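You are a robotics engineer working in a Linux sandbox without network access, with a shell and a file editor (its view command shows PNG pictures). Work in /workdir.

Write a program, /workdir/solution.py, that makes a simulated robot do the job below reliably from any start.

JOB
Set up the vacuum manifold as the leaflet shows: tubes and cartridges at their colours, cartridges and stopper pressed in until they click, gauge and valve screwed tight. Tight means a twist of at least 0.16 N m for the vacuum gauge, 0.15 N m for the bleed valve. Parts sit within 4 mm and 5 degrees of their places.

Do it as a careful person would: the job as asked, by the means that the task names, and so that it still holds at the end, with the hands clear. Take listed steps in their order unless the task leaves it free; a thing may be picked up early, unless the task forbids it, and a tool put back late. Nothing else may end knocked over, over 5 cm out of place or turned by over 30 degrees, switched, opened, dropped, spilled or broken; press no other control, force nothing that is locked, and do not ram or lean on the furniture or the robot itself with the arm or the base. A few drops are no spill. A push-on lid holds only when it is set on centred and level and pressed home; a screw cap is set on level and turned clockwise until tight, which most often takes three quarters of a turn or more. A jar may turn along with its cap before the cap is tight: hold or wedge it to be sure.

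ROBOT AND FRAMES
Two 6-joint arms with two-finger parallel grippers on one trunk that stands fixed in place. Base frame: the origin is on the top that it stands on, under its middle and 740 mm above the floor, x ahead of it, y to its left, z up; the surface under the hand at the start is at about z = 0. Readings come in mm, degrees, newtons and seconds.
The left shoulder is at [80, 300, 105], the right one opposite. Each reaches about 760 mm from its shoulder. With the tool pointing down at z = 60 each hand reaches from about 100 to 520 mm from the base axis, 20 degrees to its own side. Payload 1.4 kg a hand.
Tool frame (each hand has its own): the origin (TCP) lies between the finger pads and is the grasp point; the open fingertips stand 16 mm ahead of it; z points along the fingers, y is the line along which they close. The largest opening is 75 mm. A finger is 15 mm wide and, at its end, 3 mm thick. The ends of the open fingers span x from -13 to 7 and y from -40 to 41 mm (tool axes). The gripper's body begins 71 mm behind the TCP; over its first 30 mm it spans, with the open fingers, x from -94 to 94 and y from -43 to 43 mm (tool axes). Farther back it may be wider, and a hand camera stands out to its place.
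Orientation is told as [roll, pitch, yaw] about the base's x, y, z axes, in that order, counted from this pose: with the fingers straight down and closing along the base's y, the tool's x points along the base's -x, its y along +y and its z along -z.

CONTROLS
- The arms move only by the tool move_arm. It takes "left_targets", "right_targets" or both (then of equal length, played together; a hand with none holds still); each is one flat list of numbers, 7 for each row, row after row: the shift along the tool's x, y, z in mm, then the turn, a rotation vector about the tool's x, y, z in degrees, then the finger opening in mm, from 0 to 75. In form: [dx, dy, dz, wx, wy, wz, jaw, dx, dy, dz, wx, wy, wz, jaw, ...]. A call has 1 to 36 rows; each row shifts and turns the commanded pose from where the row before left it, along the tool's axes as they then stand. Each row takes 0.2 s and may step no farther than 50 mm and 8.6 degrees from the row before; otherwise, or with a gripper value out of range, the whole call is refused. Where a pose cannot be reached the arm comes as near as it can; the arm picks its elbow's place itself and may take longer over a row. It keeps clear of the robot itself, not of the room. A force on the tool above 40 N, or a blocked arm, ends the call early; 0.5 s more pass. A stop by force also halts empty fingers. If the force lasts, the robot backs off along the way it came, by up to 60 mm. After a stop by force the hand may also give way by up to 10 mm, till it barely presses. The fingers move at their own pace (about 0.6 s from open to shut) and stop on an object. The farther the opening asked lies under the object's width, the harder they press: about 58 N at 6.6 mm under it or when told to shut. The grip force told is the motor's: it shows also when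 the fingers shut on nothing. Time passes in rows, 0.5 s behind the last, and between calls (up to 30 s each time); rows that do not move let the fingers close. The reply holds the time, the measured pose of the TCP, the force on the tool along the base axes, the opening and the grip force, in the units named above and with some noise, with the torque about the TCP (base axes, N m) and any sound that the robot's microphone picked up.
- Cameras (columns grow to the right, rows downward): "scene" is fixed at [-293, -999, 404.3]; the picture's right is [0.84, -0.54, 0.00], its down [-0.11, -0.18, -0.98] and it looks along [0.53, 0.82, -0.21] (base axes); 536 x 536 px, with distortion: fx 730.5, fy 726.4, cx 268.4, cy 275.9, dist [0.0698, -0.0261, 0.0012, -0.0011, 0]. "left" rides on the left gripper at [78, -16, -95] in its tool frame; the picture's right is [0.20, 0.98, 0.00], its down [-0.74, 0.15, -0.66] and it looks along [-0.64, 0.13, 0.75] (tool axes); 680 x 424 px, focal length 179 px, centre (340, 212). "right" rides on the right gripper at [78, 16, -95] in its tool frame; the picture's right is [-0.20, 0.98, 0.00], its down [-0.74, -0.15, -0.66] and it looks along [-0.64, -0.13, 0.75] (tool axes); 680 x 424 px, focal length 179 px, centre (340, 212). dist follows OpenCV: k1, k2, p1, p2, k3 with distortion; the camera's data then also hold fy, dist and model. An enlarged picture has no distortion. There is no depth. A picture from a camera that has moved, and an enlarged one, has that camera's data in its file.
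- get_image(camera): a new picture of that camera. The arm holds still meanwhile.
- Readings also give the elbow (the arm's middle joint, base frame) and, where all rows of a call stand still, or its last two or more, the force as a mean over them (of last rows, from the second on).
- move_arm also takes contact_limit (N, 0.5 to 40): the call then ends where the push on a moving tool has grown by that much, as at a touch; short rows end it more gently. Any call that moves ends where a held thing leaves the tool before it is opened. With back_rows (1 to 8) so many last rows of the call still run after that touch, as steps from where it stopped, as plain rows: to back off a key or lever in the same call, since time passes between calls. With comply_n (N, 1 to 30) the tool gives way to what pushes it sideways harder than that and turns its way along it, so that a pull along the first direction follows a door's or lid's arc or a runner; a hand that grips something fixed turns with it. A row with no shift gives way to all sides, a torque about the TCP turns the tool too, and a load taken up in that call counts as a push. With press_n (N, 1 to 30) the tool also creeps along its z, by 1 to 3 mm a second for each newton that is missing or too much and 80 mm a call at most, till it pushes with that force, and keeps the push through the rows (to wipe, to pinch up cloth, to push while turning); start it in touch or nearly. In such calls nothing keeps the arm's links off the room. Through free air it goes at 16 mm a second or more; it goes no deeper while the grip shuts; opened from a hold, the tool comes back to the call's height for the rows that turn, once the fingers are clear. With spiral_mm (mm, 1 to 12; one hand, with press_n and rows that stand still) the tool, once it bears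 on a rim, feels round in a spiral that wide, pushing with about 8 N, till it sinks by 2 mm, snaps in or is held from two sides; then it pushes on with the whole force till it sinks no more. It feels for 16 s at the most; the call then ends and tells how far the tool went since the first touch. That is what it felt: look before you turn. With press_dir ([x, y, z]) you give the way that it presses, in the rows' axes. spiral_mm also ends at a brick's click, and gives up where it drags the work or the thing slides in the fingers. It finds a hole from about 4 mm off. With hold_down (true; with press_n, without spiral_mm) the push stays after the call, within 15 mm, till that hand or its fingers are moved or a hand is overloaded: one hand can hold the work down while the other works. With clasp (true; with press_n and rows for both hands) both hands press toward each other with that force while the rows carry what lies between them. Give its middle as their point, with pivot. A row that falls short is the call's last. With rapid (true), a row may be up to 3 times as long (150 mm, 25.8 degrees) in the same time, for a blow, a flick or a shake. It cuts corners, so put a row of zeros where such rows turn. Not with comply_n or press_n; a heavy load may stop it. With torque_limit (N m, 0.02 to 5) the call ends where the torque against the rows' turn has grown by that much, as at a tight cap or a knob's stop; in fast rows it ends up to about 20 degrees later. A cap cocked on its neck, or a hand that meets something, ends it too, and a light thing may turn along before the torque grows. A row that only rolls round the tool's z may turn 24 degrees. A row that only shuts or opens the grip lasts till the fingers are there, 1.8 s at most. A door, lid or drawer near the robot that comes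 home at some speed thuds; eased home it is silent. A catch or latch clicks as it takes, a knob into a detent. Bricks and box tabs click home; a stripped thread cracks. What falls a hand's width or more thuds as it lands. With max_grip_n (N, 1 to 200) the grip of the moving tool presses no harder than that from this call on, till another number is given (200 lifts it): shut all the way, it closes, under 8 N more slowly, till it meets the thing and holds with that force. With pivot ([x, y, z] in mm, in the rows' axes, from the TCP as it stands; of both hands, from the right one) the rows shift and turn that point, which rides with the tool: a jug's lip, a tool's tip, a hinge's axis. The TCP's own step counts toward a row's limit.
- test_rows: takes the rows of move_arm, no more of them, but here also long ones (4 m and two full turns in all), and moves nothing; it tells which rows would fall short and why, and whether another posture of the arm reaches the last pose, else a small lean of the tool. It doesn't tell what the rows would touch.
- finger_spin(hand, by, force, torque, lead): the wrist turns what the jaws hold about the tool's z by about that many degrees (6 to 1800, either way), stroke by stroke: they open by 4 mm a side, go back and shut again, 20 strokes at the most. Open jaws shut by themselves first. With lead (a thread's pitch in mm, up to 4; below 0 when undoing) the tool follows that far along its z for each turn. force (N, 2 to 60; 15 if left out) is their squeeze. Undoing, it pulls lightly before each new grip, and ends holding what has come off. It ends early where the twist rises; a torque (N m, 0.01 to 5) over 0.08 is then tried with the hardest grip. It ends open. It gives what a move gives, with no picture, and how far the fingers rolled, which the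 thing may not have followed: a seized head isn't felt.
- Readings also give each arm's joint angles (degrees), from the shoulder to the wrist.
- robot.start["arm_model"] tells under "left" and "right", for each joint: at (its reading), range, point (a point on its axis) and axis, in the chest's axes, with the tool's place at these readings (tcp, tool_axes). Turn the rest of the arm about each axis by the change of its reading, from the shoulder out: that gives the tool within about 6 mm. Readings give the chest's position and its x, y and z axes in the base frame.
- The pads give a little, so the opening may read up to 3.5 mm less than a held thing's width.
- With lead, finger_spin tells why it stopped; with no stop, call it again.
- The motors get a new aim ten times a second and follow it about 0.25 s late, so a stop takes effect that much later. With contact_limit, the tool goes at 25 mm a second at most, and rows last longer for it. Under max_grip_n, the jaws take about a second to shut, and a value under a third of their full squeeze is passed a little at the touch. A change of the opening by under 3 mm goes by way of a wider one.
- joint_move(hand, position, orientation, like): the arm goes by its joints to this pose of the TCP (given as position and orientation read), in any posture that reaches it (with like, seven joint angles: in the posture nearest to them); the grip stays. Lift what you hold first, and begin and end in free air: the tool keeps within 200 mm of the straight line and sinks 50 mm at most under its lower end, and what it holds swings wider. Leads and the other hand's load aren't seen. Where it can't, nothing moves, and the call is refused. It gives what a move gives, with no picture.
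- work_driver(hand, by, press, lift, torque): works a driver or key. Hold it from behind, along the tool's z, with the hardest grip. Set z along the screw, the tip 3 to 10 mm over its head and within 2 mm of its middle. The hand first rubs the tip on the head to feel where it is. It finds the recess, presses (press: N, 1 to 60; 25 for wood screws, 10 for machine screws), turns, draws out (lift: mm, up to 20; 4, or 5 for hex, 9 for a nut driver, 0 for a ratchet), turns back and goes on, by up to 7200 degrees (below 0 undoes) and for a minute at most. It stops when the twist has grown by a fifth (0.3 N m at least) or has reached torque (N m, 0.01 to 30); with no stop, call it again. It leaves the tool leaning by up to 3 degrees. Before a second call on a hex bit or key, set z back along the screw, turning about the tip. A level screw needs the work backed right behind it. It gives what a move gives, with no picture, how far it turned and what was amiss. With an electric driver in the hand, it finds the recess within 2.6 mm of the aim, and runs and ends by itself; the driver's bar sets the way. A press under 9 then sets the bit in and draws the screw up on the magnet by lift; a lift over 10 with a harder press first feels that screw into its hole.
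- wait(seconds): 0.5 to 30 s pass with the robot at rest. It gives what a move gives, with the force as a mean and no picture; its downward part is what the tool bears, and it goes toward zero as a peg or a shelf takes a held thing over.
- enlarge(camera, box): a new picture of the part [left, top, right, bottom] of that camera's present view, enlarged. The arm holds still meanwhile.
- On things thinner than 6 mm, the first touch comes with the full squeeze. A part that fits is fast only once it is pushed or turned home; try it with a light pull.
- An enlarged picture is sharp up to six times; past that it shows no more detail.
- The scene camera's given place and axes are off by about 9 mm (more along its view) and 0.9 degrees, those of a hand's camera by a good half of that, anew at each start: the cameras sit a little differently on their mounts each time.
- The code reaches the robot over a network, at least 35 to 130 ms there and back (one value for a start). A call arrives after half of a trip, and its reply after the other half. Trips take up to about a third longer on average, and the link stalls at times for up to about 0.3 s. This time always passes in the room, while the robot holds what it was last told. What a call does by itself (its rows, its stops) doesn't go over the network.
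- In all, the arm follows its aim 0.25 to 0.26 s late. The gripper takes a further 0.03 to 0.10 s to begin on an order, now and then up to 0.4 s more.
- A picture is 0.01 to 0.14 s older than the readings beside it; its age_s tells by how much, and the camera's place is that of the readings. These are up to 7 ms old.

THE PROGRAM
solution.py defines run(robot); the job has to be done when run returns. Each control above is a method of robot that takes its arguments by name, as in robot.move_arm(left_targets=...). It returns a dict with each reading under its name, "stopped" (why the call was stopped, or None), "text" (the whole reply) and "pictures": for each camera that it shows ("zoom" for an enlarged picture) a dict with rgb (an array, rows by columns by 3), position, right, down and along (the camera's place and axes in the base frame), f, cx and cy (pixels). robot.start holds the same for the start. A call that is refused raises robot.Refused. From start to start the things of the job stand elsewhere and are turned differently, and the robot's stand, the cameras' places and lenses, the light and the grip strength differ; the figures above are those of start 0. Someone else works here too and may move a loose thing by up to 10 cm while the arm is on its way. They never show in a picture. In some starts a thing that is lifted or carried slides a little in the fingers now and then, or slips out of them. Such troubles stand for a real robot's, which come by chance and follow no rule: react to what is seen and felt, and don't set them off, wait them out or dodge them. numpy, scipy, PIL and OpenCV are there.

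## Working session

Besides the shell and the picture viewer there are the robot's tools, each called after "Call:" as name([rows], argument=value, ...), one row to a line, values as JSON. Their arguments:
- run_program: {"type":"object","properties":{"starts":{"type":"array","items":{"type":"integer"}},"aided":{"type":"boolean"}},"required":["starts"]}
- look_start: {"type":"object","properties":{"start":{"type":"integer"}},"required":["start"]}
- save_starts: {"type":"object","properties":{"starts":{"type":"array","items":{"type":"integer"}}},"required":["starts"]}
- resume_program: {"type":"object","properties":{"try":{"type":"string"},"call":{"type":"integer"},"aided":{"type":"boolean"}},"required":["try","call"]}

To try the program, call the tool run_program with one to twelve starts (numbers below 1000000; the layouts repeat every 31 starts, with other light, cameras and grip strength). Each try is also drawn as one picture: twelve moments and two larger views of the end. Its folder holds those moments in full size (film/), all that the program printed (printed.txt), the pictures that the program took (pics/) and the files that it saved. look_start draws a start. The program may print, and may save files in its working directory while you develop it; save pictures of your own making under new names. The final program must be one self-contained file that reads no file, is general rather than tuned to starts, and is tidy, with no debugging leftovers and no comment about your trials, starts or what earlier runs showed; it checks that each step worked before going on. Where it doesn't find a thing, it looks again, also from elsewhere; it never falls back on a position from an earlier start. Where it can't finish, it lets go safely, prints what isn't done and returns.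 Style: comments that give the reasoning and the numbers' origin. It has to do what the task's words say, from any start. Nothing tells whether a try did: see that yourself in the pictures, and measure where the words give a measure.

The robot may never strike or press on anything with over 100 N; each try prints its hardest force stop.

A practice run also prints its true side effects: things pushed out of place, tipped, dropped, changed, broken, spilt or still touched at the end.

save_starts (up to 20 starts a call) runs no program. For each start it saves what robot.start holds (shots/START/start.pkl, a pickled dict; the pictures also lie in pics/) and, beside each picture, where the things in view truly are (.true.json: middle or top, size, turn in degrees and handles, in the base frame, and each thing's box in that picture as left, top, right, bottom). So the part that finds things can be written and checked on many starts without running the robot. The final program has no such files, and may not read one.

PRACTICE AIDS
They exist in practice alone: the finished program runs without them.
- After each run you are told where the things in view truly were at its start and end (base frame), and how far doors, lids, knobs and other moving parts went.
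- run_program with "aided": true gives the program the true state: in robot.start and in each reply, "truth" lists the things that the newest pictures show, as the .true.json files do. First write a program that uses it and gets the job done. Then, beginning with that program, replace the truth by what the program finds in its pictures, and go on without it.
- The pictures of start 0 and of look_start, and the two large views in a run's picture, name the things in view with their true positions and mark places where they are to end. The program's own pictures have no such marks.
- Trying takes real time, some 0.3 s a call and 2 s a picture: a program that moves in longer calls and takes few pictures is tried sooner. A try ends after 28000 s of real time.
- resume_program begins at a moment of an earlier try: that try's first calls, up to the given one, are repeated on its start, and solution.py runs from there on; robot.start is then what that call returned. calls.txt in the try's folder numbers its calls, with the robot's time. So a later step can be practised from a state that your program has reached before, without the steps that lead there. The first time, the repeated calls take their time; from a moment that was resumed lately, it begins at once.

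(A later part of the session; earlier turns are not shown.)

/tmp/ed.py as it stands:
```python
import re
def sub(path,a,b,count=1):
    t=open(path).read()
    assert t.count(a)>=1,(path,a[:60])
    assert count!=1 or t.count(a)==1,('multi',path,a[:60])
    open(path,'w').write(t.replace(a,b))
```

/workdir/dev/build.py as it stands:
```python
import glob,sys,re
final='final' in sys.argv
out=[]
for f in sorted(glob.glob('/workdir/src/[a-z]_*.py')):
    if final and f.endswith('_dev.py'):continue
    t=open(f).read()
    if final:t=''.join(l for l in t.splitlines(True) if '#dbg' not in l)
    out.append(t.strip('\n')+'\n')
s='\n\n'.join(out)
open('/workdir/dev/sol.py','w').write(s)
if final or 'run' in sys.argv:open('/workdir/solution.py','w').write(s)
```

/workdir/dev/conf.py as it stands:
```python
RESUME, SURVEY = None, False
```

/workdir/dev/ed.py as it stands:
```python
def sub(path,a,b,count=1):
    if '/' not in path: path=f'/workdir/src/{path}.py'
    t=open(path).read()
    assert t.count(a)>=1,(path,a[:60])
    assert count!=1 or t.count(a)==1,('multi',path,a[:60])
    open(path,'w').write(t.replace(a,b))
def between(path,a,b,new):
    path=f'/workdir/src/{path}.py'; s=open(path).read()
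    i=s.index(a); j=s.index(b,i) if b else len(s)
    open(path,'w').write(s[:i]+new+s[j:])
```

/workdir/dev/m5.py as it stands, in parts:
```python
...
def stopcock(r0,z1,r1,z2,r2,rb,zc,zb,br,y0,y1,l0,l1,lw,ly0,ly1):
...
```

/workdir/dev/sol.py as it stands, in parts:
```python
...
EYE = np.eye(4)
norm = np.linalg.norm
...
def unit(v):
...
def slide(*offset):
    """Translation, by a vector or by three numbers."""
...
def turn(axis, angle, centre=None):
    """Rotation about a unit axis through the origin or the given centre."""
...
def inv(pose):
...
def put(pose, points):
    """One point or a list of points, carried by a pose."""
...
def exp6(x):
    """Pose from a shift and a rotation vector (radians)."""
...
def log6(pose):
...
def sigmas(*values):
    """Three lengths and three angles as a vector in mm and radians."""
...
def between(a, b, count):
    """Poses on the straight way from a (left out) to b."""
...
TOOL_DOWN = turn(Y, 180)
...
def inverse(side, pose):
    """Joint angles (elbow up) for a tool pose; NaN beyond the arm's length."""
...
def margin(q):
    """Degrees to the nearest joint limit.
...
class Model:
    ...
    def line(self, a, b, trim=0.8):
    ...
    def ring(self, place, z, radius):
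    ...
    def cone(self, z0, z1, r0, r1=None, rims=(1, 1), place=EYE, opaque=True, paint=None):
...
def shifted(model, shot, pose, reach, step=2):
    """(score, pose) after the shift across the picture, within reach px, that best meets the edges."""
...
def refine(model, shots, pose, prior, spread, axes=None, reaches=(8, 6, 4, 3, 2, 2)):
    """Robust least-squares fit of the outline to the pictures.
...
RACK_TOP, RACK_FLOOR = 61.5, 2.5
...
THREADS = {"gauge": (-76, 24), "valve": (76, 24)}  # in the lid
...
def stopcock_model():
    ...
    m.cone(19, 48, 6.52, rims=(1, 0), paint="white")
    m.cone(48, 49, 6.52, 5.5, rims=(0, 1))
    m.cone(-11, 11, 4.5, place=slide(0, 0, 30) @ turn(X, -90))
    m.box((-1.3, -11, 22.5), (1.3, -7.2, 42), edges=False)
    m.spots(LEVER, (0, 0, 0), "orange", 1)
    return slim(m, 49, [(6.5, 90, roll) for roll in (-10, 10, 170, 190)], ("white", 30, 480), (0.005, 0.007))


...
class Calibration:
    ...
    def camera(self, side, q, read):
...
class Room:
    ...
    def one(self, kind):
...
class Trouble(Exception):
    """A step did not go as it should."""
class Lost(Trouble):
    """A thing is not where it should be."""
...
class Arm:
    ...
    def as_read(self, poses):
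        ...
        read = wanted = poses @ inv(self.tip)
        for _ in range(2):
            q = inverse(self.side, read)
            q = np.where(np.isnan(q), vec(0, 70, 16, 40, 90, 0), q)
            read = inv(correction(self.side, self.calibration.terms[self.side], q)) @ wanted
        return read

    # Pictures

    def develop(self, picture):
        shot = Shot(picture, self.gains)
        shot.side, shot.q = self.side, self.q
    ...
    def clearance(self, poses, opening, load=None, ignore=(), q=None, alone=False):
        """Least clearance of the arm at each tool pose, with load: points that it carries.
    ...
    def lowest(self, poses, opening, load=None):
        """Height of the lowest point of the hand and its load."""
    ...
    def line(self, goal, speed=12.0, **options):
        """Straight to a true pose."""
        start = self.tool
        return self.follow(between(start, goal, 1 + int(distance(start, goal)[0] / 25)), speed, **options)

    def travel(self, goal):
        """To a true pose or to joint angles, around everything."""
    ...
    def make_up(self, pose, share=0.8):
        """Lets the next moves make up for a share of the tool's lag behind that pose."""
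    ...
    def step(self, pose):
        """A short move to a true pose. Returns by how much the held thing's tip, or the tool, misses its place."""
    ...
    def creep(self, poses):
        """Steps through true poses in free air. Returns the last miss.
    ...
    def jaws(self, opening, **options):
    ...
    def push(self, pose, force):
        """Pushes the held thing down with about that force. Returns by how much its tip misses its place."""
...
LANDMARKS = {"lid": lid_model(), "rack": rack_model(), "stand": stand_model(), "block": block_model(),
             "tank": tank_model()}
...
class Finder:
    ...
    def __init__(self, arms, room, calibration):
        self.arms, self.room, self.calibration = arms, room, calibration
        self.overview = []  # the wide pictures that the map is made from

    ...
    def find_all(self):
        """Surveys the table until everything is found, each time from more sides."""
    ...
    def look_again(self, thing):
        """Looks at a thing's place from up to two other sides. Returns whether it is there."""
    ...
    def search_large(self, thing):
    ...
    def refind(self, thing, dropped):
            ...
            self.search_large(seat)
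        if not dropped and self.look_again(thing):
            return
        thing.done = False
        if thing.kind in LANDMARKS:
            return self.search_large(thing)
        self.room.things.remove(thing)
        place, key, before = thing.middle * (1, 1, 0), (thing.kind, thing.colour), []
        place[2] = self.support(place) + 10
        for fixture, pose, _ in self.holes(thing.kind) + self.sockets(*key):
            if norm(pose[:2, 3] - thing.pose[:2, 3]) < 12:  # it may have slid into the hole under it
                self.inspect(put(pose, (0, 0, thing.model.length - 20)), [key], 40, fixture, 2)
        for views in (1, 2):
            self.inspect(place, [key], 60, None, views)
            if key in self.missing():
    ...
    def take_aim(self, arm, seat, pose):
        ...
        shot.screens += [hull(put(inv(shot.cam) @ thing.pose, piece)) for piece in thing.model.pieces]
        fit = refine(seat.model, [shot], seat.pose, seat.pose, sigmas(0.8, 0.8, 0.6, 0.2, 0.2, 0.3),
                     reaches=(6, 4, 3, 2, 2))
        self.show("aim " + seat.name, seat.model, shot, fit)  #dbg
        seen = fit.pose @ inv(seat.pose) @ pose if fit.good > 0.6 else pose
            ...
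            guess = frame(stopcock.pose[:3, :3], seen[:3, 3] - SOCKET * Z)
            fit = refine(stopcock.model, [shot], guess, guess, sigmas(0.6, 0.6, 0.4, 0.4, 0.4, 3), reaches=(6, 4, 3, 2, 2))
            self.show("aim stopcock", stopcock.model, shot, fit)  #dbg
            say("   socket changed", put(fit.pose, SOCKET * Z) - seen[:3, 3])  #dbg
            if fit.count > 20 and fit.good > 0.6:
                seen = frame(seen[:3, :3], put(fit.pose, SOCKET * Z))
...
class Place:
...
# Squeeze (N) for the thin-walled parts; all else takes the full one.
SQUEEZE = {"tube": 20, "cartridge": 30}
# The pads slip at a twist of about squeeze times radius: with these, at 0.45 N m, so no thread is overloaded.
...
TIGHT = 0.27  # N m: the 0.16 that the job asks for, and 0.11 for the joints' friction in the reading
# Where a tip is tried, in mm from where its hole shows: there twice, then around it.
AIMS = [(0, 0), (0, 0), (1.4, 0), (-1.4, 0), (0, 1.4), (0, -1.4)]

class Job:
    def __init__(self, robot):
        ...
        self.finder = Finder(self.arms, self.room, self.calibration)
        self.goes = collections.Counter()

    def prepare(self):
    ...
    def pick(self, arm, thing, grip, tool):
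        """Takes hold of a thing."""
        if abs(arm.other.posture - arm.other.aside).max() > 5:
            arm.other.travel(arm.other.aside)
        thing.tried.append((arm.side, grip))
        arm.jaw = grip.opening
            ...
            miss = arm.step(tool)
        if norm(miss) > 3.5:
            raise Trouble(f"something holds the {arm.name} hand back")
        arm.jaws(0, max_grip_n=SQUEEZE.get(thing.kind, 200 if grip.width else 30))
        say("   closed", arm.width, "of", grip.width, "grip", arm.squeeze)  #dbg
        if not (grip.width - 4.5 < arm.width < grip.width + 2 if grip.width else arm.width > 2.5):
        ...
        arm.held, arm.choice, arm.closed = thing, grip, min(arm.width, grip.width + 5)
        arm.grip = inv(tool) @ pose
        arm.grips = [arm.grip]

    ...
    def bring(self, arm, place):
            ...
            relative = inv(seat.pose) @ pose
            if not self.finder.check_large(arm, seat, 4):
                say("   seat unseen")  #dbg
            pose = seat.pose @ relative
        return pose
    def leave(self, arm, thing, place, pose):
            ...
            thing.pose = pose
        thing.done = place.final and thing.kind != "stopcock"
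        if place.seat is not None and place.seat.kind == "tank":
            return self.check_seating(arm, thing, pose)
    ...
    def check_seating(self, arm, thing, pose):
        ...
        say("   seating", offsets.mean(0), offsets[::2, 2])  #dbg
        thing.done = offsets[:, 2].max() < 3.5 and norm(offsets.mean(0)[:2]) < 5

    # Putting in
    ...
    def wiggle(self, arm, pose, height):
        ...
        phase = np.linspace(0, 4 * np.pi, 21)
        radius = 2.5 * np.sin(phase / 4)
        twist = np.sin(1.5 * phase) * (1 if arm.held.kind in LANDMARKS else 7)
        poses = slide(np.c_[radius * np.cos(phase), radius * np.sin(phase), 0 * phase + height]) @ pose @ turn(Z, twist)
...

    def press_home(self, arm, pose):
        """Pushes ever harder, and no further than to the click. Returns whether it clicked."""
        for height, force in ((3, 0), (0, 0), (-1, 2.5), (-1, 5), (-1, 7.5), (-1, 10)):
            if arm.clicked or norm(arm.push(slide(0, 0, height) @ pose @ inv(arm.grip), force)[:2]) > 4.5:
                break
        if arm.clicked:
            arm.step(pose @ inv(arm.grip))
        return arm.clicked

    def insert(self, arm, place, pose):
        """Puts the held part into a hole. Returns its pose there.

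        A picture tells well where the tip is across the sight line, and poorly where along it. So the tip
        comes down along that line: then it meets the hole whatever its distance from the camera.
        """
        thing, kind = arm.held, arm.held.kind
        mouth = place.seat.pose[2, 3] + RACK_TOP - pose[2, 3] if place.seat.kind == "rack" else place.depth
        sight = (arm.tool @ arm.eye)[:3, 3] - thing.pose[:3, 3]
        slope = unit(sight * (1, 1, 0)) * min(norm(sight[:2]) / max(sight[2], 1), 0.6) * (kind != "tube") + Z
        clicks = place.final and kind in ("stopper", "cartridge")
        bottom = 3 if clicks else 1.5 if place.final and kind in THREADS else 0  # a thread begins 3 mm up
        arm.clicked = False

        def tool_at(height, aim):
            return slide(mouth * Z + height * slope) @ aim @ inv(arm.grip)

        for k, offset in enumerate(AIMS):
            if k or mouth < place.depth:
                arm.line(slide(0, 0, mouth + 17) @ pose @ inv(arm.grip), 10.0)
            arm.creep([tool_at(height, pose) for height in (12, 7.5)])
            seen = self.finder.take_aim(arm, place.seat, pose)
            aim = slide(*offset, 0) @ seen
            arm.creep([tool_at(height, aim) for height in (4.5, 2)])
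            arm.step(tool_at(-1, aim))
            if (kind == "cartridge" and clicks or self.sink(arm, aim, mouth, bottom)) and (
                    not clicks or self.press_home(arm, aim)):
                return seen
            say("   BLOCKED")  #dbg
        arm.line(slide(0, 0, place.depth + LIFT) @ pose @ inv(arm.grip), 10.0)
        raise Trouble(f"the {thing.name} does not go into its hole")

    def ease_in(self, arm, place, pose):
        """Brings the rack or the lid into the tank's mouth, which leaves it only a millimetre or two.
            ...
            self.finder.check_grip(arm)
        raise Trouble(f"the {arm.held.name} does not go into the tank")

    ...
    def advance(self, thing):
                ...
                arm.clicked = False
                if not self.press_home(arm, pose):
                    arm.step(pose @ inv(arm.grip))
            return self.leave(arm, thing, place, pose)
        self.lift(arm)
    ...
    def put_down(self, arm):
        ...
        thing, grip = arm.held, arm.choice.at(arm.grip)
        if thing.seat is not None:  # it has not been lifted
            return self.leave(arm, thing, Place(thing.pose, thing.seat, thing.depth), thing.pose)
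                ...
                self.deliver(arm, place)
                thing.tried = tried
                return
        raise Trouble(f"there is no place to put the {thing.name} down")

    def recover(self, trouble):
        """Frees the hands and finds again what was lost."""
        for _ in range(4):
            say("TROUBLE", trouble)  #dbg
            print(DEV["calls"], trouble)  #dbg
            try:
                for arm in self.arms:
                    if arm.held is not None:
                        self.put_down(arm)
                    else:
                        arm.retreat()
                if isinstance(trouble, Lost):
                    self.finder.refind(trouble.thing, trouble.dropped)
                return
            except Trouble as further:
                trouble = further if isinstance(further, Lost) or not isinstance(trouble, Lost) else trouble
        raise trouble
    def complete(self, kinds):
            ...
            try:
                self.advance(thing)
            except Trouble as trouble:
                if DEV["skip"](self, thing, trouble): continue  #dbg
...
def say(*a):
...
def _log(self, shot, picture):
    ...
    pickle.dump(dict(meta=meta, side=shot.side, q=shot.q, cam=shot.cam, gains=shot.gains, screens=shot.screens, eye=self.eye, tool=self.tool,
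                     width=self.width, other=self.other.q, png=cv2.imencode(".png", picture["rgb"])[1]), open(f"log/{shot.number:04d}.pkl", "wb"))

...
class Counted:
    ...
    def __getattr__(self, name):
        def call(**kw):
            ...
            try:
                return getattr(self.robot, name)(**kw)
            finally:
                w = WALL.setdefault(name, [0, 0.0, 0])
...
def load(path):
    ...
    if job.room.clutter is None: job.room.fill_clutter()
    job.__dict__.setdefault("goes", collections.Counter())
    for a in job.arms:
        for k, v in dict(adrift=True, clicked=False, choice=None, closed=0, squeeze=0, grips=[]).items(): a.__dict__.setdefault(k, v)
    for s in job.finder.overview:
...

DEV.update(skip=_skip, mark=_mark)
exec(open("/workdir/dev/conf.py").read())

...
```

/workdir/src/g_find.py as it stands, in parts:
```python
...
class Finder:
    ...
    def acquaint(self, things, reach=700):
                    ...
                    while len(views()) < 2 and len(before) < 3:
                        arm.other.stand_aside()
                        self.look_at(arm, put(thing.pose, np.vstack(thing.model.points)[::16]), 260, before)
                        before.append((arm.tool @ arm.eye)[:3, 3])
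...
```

View /tmp/w/m.png

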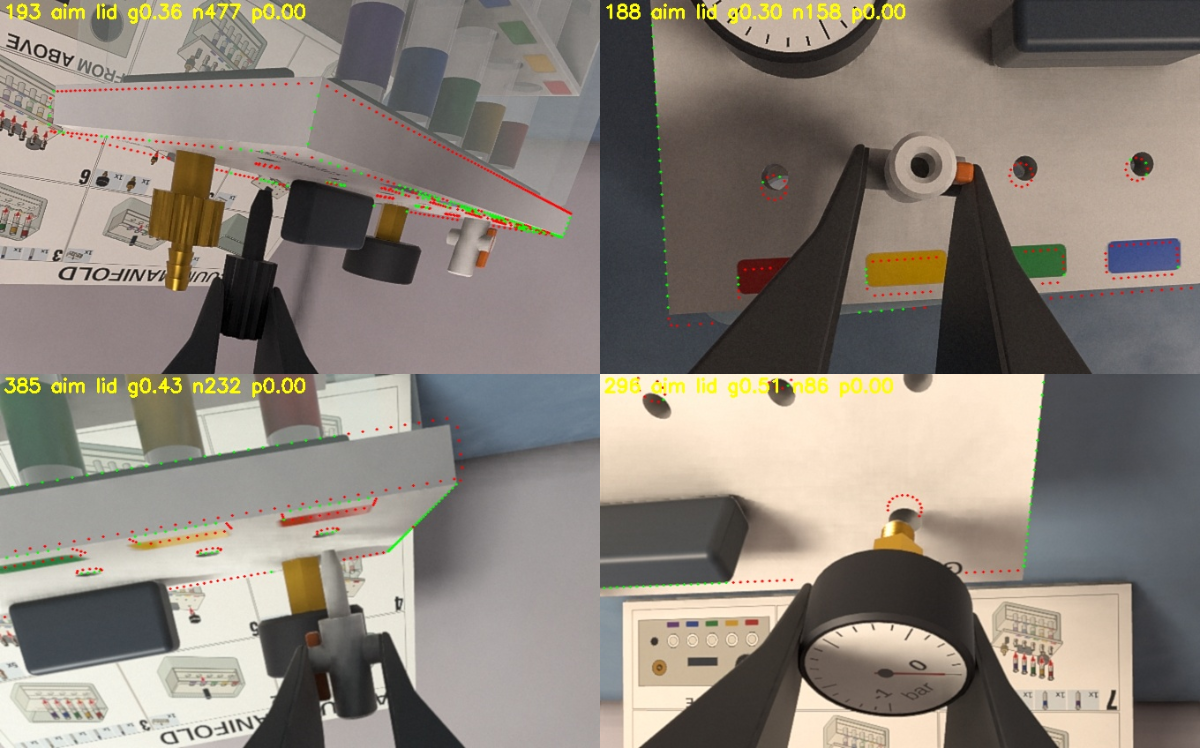

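```bash
cd /workdir; cat > /tmp/w/e4.py <<'EOF'
import sys; sys.path.insert(0,'/workdir/dev')
from ed import *
sub('c_parts','''    m.cone(48, 49, 6.52, 5.5, rims=(0, 1))
''','''    m.cone(48, 49, 6.52, 5.5, rims=(0, 1))
    m.gap = 0.5
    m.ring(EYE, 49, 2.3)  # the dark socket shows best of all
    m.gap = 0.9
''')
between('g_find','''        fit = refine(seat.model, [shot], seat.pose''','''        self.show("aim " + seat.name''','''        fit = refine(seat.model, [shot], seat.pose, seat.pose, sigmas(1, 1, 0.7, 0.25, 0.25, 0.4), reaches=(6, 4, 3, 2, 2))
        if fit.good < 0.8:  # it is farther off than that fit reaches
            start = shifted(seat.model, shot, seat.pose, 7 * shot.f / norm(pose[:3, 3] - shot.cam[:3, 3]))[1]
            other = refine(seat.model, [shot], start, seat.pose, sigmas(2.5, 2.5, 1.5, 0.5, 0.5, 1))
            fit = other if other.good > fit.good + 0.04 else fit
''')
sub('g_find','''            fit = refine(stopcock.model, [shot], guess, guess, sigmas(0.6''','''            start = shifted(stopcock.model, shot, guess, 4, 1)[1]
            fit = refine(stopcock.model, [shot], start, guess, sigmas(0.6''')
sub('g_find','''0.4, 0.4, 0.4, 3), reaches=(6, 4, 3, 2, 2))''','''0.4, 0.4, 0.4, 3), reaches=(4, 3, 2, 2))''')
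sub('g_find','if fit.count > 20 and fit.good > 0.6:','if fit.count > 20 and fit.good > 0.55:')
sub('g_find','''        if not dropped and self.look_again(thing):
            return
        thing.done = False
        if thing.kind in LANDMARKS:
            return self.search_large(thing)
''','''        if not dropped and self.look_again(thing):
            return self.acquaint([thing], 560)
        if thing.kind == "tank":
            self.room.things.remove(thing)
            self.overview = self.overview[:0]
            self.find_all()
            self.room.things += [thing] * (self.room.one("tank") is None)
            return None
        if thing.kind in LANDMARKS:
            self.search_large(thing)
            thing.done &= thing.seat is not None
            return self.follow_rack()
''')
sub('g_find','self.overview = self.overview[:0]','self.overview = []')
# ---- arm
sub('f_arm','''        """Straight to a true pose."""
        start = self.tool
''','''        """Straight to a true pose. It is mostly the way back, on which what made up for the lag would add to it."""
        start, self.bias = self.tool, EYE
''')
# ---- job
sub('j_job','SQUEEZE = {"tube": 20, "cartridge": 30}','SQUEEZE = {"tube": 35, "cartridge": 40}')
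between('j_job','# Where a tip is tried','class Job','''# Where a tip is tried, from where its hole shows: toward the camera, which is the less certain way, and across.
AIMS = [(0, 0), (0, 0), (1, 0), (-1, 0), (0, 0.8), (0, -0.8), (2, 0), (-2, 0)]
CLICKING = ("stopper", "cartridge")
# Heights (mm) and forces (N) with which they are pressed in. A cartridge rubs from the start and clicks at about 5 N.
PRESSES = [(4, 2), (1, 3), (-1, 4.5), (-1, 6.5), (-1, 9), (-1, 12), (-1, 15)]


''')
sub('j_job','''        self.goes = collections.Counter()
''','''        self.goes, self.presses = collections.Counter(), collections.Counter()
''')
sub('j_job','''        if abs(arm.other.posture - arm.other.aside).max() > 5:
            arm.other.travel(arm.other.aside)
''','''        arm.other.stand_aside()
''')
between('j_job','''        if norm(miss) > 3.5:
            raise''','''        say("   closed"''','''        for _ in range(2):
            if norm(miss) > 2.5:
                arm.make_up(tool)
                miss = arm.step(tool)
        if norm(miss) > 3.5:
            raise Trouble(f"something holds the {arm.name} hand back")
        # The pads centre the thing and turn it into line; along them it stays as the hand has met it.
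        offset = log6(slide(-grip.point) @ inv(arm.tool) @ tool @ slide(grip.point)) * (1, 0, 1, 0, 1, 0)
        arm.jaws(0, max_grip_n=SQUEEZE.get(thing.kind, 200 if grip.width else 30))
''')
sub('j_job','''        arm.grip = inv(tool) @ pose
''','''        arm.grip = slide(grip.point) @ exp6(offset) @ slide(-grip.point) @ inv(tool) @ pose
''')
sub('j_job','''            if not self.finder.check_large(arm, seat, 4):
                say("   seat unseen")  #dbg
''','''            self.finder.check_large(arm, seat, 6)
''')
sub('j_job','''        thing.done = place.final and thing.kind != "stopcock"
''','''        # What stays at its depth without a click through two full pressings had clicked before.
        thing.done = place.final and thing.kind != "stopcock" and (
            thing.kind not in CLICKING or arm.clicked or self.presses[thing.name] > 1)
''')
sub('j_job','''        thing.done = offsets[:, 2].max() < 3.5 and norm(offsets.mean(0)[:2]) < 5
''','''        thing.done = abs(offsets[:, 2]).max() < 3.5 and norm(offsets.mean(0)[:2]) < 6
        if thing.done:  # what follows needs both arms to be exact here
            self.finder.acquaint([thing], 560)
        elif offsets[:, 2].min() < -3.5:
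            thing.seat, thing.depth = None, 0.0
            raise Lost(self.room.one("tank"), "is not around the " + thing.name)
''')
sub('j_job','''        radius = 2.5 * np.sin(phase / 4)
''','''        radius = (4 if arm.held.kind == "tube" else 2.5) * np.sin(phase / 4)
''')
between('j_job','''    def press_home(''','''    def ease_in(''','''    def press_home(self, arm, pose):
        """Pushes ever harder, and no further than to the click. Returns whether the tip is in its socket.

        Once it is, it must not be drawn out again: a cartridge would take the stopcock along.
        """
        thing, above = arm.held, 0.0
        for height, force in PRESSES[thing.kind == "stopper":]:
            if arm.clicked:
                break
            above = height + arm.push(slide(0, 0, height) @ pose @ inv(arm.grip), force)[2]
            if not arm.clicked and (above < -5 or above > 5 and force >= 9):  # beside the socket, or on its rim
                return False
        self.presses[thing.name] += above < 1.5
        arm.step(slide(0, 0, max(above, 0) * (not arm.clicked)) @ pose @ inv(arm.grip))
        return True

    def insert(self, arm, place, pose):
        """Puts the held part into a hole. Returns its pose there.

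        A picture tells well where the tip is across the sight line, and poorly where along it. So the tip
        comes down along that line: then it meets the hole whatever its distance from the camera.
        """
        thing, kind = arm.held, arm.held.kind
        mouth = place.seat.pose[2, 3] + RACK_TOP - pose[2, 3] if place.seat.kind == "rack" else place.depth
        sight = (arm.tool @ arm.eye)[:3, 3] - thing.pose[:3, 3]
        toward = unit(sight * (1, 1, 0))
        slope = toward * min(norm(sight[:2]) / max(sight[2], 1), 0.6) * (kind != "tube") + Z
        catch = 2.8 if kind == "tube" else 1.4  # from so far off, a tip slides in by its own round end or chamfer
        clicks = place.final and kind in CLICKING
        bottom = 3 if clicks else 1.5 if place.final and kind in THREADS else 0  # a thread begins 3 mm up
        arm.clicked = False

        def tool_at(height, aim):
            return slide(mouth * Z + height * slope) @ aim @ inv(arm.grip)

        for k, (along, across) in enumerate(AIMS):
            if k or mouth < place.depth:
                arm.line(slide(0, 0, mouth + 17) @ pose @ inv(arm.grip), 10.0)
            arm.creep([tool_at(height, pose) for height in (12, 7.5)])
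            pose = self.finder.take_aim(arm, place.seat, pose)
            aim = slide(catch * (along * toward + across * np.cross(Z, toward))) @ pose
            miss = arm.creep([tool_at(height, aim) for height in (4.5, 2)])
            if norm(miss[:2]) > 0.8 * catch:
                arm.creep([tool_at(1.3, aim)])
            arm.step(tool_at(-1, aim))
            if (kind == "cartridge" and clicks or self.sink(arm, aim, mouth, bottom)) and (
                    not clicks or self.press_home(arm, aim)):
                return pose
            say("   BLOCKED")  #dbg
        arm.line(slide(0, 0, place.depth + LIFT) @ pose @ inv(arm.grip), 10.0)
        raise Trouble(f"the {thing.name} does not go into its hole")

''')
sub('j_job','''        raise Trouble(f"the {arm.held.name} does not go into the tank")''','''        raise Lost(place.seat, f"does not take the {arm.held.name}")''')
sub('j_job','''                if not self.press_home(arm, pose):
                    arm.step(pose @ inv(arm.grip))
''','''                if not self.press_home(arm, pose):
                    arm.line(arm.tool)
''')
sub('j_job','''                thing.tried = tried
                return
        raise Trouble(f"there is no place to put the {thing.name} down")
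''','''                thing.tried = tried
                return
        self.let_down(arm, [place for place in places if place.seat is None])

    def let_down(self, arm, places, count=1500):
        """The last resort: holds the thing in any attitude, as low over the bare table as can be, and lets go."""
        thing, r = arm.held, arm.random.uniform(-1, 1, (3, count))
        middle = put(arm.grip, put(inv(thing.pose), thing.middle))
        tools = turn(Z, 180 * r[0]) @ turn(X, 30 * r[1]) @ turn(Y, 75 * r[2]) @ TOOL_DOWN
        spots = np.array([place.pose[:3, 3] for place in places] or [thing.middle])
        tools[:, :3, 3] = arm.random.choice(spots, count) - tools[:, :3, :3] @ middle
        tools[:, 2, 3] += 4 - arm.lowest(tools, arm.choice.opening, arm.load)
        tools = tools[margin(inverse(arm.side, stages(tools, 0)[:3])).min(0) > 3]
        tools = tools[np.argsort(put(tools, middle)[:, 2])][:100]
        for tool in tools[arm.clearance(tools, arm.choice.opening, arm.load) > 6][:1] if len(tools) else ():
            arm.travel(slide(0, 0, LIFT) @ tool)
            arm.line(tool)
            return self.leave(arm, thing, Place(thing.pose), thing.pose)
        raise Trouble(f"there is no place to put the {thing.name} down")
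''')
sub('j_job','''        if thing.seat is not None:  # it has not been lifted''','''        arm.clicked = False
        if thing.seat is not None:  # it has not been lifted''')
sub('j_job','''        arm.clicked = False
        if thing.seat is not None:  # it has not been lifted''','''        if thing.seat is not None:  # it has not been lifted''')
sub('j_job','''            try:
                self.advance(thing)''','''            DEV["cap"](self)  #dbg
            try:
                self.advance(thing)''')
sub('z_dev','''DEV.update(skip=_skip, mark=_mark)''','''def _cap(job):
    troubles = open("say.txt").read().count("TROUBLE")
    if DEV["calls"] > CAP[0] or troubles > CAP[1]:
        raise Trouble(f"dev cap: {DEV['calls']} calls, {troubles} troubles")


CAP = 1700, 8
DEV.update(skip=_skip, mark=_mark, cap=_cap)''')
sub('y_dev','''                return getattr(self.robot, name)(**kw)
''','''                reply = getattr(self.robot, name)(**kw)
                DEV["truth"] = reply.get("truth")
                return reply
''')
sub('y_dev','other=self.other.q,','other=self.other.q, truth=DEV.get("truth"),')
sub('y_dev','dict(adrift=True,','dict(certainty=np.zeros((6, 6)),')
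sub('y_dev','''    job.__dict__.setdefault("goes", collections.Counter())
''','''    job.__dict__.setdefault("goes", collections.Counter()); job.__dict__.setdefault("presses", collections.Counter())
''')
EOF
python3 /tmp/w/e4.py; python3 dev/build.py run; python3 -m pyflakes dev/sol.py 2>/dev/null | head; cat dev/fake.py | head -60
```

```text
"""Kinematic dry run of the job on a found.pkl: vision stubbed."""
import sys; sys.path.insert(0,'/workdir/dev')
from off import *
import os,time,traceback
os.makedirs('/tmp/w/fake',exist_ok=True); os.chdir('/tmp/w/fake')
class Refused(Exception): pass
class Fake:
    Refused=Refused; start={}
    def __init__(s,job):
        s.job=job; s.pose={a.name:a.command for a in job.arms}; s.w={a.name:a.width for a in job.arms}; s.strokes=0; s.rows=0
    def move_arm(s,**kw):
        name='left' if 'left_targets' in kw else 'right'; rows=np.reshape(kw[name+'_targets'],(-1,7)); stopped=None
        arm=[a for a in s.job.arms if a.name==name][0]
        assert len(rows)<=36
        if 'torque_limit' in kw:
            s.strokes+=1
            if s.strokes%11==0: rows=rows[:3]; stopped='torque'
        for r in rows:
            assert norm(r[:3])<=50 and norm(r[3:6])<=8.6,r
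            nxt=s.pose[name]@exp6(np.r_[r[:3],np.radians(r[3:6])]); s.rows+=1
            if margin(inverse(arm.side,nxt))<-10:
                print('   UNREACHABLE',DEV['calls'],inverse(arm.side,s.pose[name]),[f.name for f in traceback.extract_stack()[-8:-2]],nxt[:3,3].round(),margin(inverse(arm.side,s.pose[name]))); stopped='out of reach'; break
            s.pose[name]=nxt
        s.w[name]=rows[-1,6] if rows[-1,6]>0 else getattr(s,'width',0)
        out=dict(stopped=stopped,text='heard: snap' if arm.held is not None and arm.held.kind in('stopper','cartridge') and s.snap else '',time=0)
        for a in s.job.arms:
            p=s.pose[a.name]; q=np.nan_to_num(inverse(a.side,p))
            out.update({a.name+'_position':p[:3,3],a.name+'_orientation':Rotation.from_matrix((p@inv(TOOL_DOWN))[:3,:3]).as_euler('xyz',degrees=True),
              a.name+'_joint angles':np.insert(q,2,0),a.name+'_width':s.w[a.name],a.name+'_grasp_force':50,a.name+'_contact_force':[0,0,0],a.name+'_ft_torque':[0,0,.4]})
        return out
    snap=True
def fake(path,quiet=False):
    job=load(path)[0]; DEV['calls']=0
    if os.path.exists('say.txt'): os.remove('say.txt')
    f=Fake(job); r=Counted(f)
    for a in job.arms: a.robot=r; a.note=lambda *a: None
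    F=job.finder
    F.check=lambda *a,**k: True; F.check_grip=lambda *a,**k: True; F.check_large=lambda arm,t,*a: Fit(t.pose); F.take_aim=lambda arm,seat,pose: pose
    F.refind=lambda *a: None; F.missing=lambda: []
    pick=job.pick
    def p(arm,thing,grip,tool):
        f.width=(grip.width or 15)-1; c=DEV.get('cost',(0,))[0]
        if not quiet or c>10: print(f"  {DEV['calls']} {thing.name} cost {c:.1f} {arm.name} slant {grip.slant:.0f} w {grip.width:.0f} at",thing.middle.round())
        DEV['cost']=(0,)
        return pick(arm,thing,grip,tool)
    job.pick=p
    DEV['mark']=lambda *a: None; sol.dump=lambda *a,**k: None
    t=time.time()
    try:
        job.choose_asides(); job.assemble(); job.withdraw()
    except Trouble as e: print('STOP',e)
    print(path.split('/')[-2],'calls',DEV['calls'],'rows',f.rows,'cpu',round(time.time()-t))
    return job
if __name__=='__main__':
    for r in sys.argv[1:]:
        if r!='-q': fake('/workdir/runs/'+r+('' if r.endswith('pkl') else '/found.pkl'),'-q' in sys.argv)
```

```bash
cd /workdir; wc -l src/*.py; cat dev/conf.py; cat dev/fake.py | head -150
```

```text
   220 src/a_geo.py
   327 src/b_vision.py
   193 src/c_parts.py
   101 src/d_calib.py
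   199 src/e_room.py
   373 src/f_arm.py
   749 src/g_find.py
   262 src/h_plan.py
   494 src/j_job.py
   118 src/y_dev.py
    58 src/z_dev.py
  3094 total
RESUME, SURVEY = None, False
"""Kinematic dry run of the job on a found.pkl: vision stubbed."""
import sys; sys.path.insert(0,'/workdir/dev')
from off import *
import os,time,traceback
os.makedirs('/tmp/w/fake',exist_ok=True); os.chdir('/tmp/w/fake')
class Refused(Exception): pass
class Fake:
    Refused=Refused; start={}
    def __init__(s,job):
        s.job=job; s.pose={a.name:a.command for a in job.arms}; s.w={a.name:a.width for a in job.arms}; s.strokes=0; s.rows=0
    def move_arm(s,**kw):
        name='left' if 'left_targets' in kw else 'right'; rows=np.reshape(kw[name+'_targets'],(-1,7)); stopped=None
        arm=[a for a in s.job.arms if a.name==name][0]
        assert len(rows)<=36
        if 'torque_limit' in kw:
            s.strokes+=1
            if s.strokes%11==0: rows=rows[:3]; stopped='torque'
        for r in rows:
            assert norm(r[:3])<=50 and norm(r[3:6])<=8.6,r
            nxt=s.pose[name]@exp6(np.r_[r[:3],np.radians(r[3:6])]); s.rows+=1
            if margin(inverse(arm.side,nxt))<-10:
                print('   UNREACHABLE',DEV['calls'],inverse(arm.side,s.pose[name]),[f.name for f in traceback.extract_stack()[-8:-2]],nxt[:3,3].round(),margin(inverse(arm.side,s.pose[name]))); stopped='out of reach'; break
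            s.pose[name]=nxt
        s.w[name]=rows[-1,6] if rows[-1,6]>0 else getattr(s,'width',0)
        out=dict(stopped=stopped,text='heard: snap' if arm.held is not None and arm.held.kind in('stopper','cartridge') and s.snap else '',time=0)
        for a in s.job.arms:
            p=s.pose[a.name]; q=np.nan_to_num(inverse(a.side,p))
            out.update({a.name+'_position':p[:3,3],a.name+'_orientation':Rotation.from_matrix((p@inv(TOOL_DOWN))[:3,:3]).as_euler('xyz',degrees=True),
              a.name+'_joint angles':np.insert(q,2,0),a.name+'_width':s.w[a.name],a.name+'_grasp_force':50,a.name+'_contact_force':[0,0,0],a.name+'_ft_torque':[0,0,.4]})
        return out
    snap=True
def fake(path,quiet=False):
    job=load(path)[0]; DEV['calls']=0
    if os.path.exists('say.txt'): os.remove('say.txt')
    f=Fake(job); r=Counted(f)
    for a in job.arms: a.robot=r; a.note=lambda *a: None
    F=job.finder
    F.check=lambda *a,**k: True; F.check_grip=lambda *a,**k: True; F.check_large=lambda arm,t,*a: Fit(t.pose); F.take_aim=lambda arm,seat,pose: pose
    F.refind=lambda *a: None; F.missing=lambda: []
    pick=job.pick
    def p(arm,thing,grip,tool):
        f.width=(grip.width or 15)-1; c=DEV.get('cost',(0,))[0]
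        if not quiet or c>10: print(f"  {DEV['calls']} {thing.name} cost {c:.1f} {arm.name} slant {grip.slant:.0f} w {grip.width:.0f} at",thing.middle.round())
        DEV['cost']=(0,)
        return pick(arm,thing,grip,tool)
    job.pick=p
    DEV['mark']=lambda *a: None; sol.dump=lambda *a,**k: None
    t=time.time()
    try:
        job.choose_asides(); job.assemble(); job.withdraw()
    except Trouble as e: print('STOP',e)
    print(path.split('/')[-2],'calls',DEV['calls'],'rows',f.rows,'cpu',round(time.time()-t))
    return job
if __name__=='__main__':
    for r in sys.argv[1:]:
        if r!='-q': fake('/workdir/runs/'+r+('' if r.endswith('pkl') else '/found.pkl'),'-q' in sys.argv)
```

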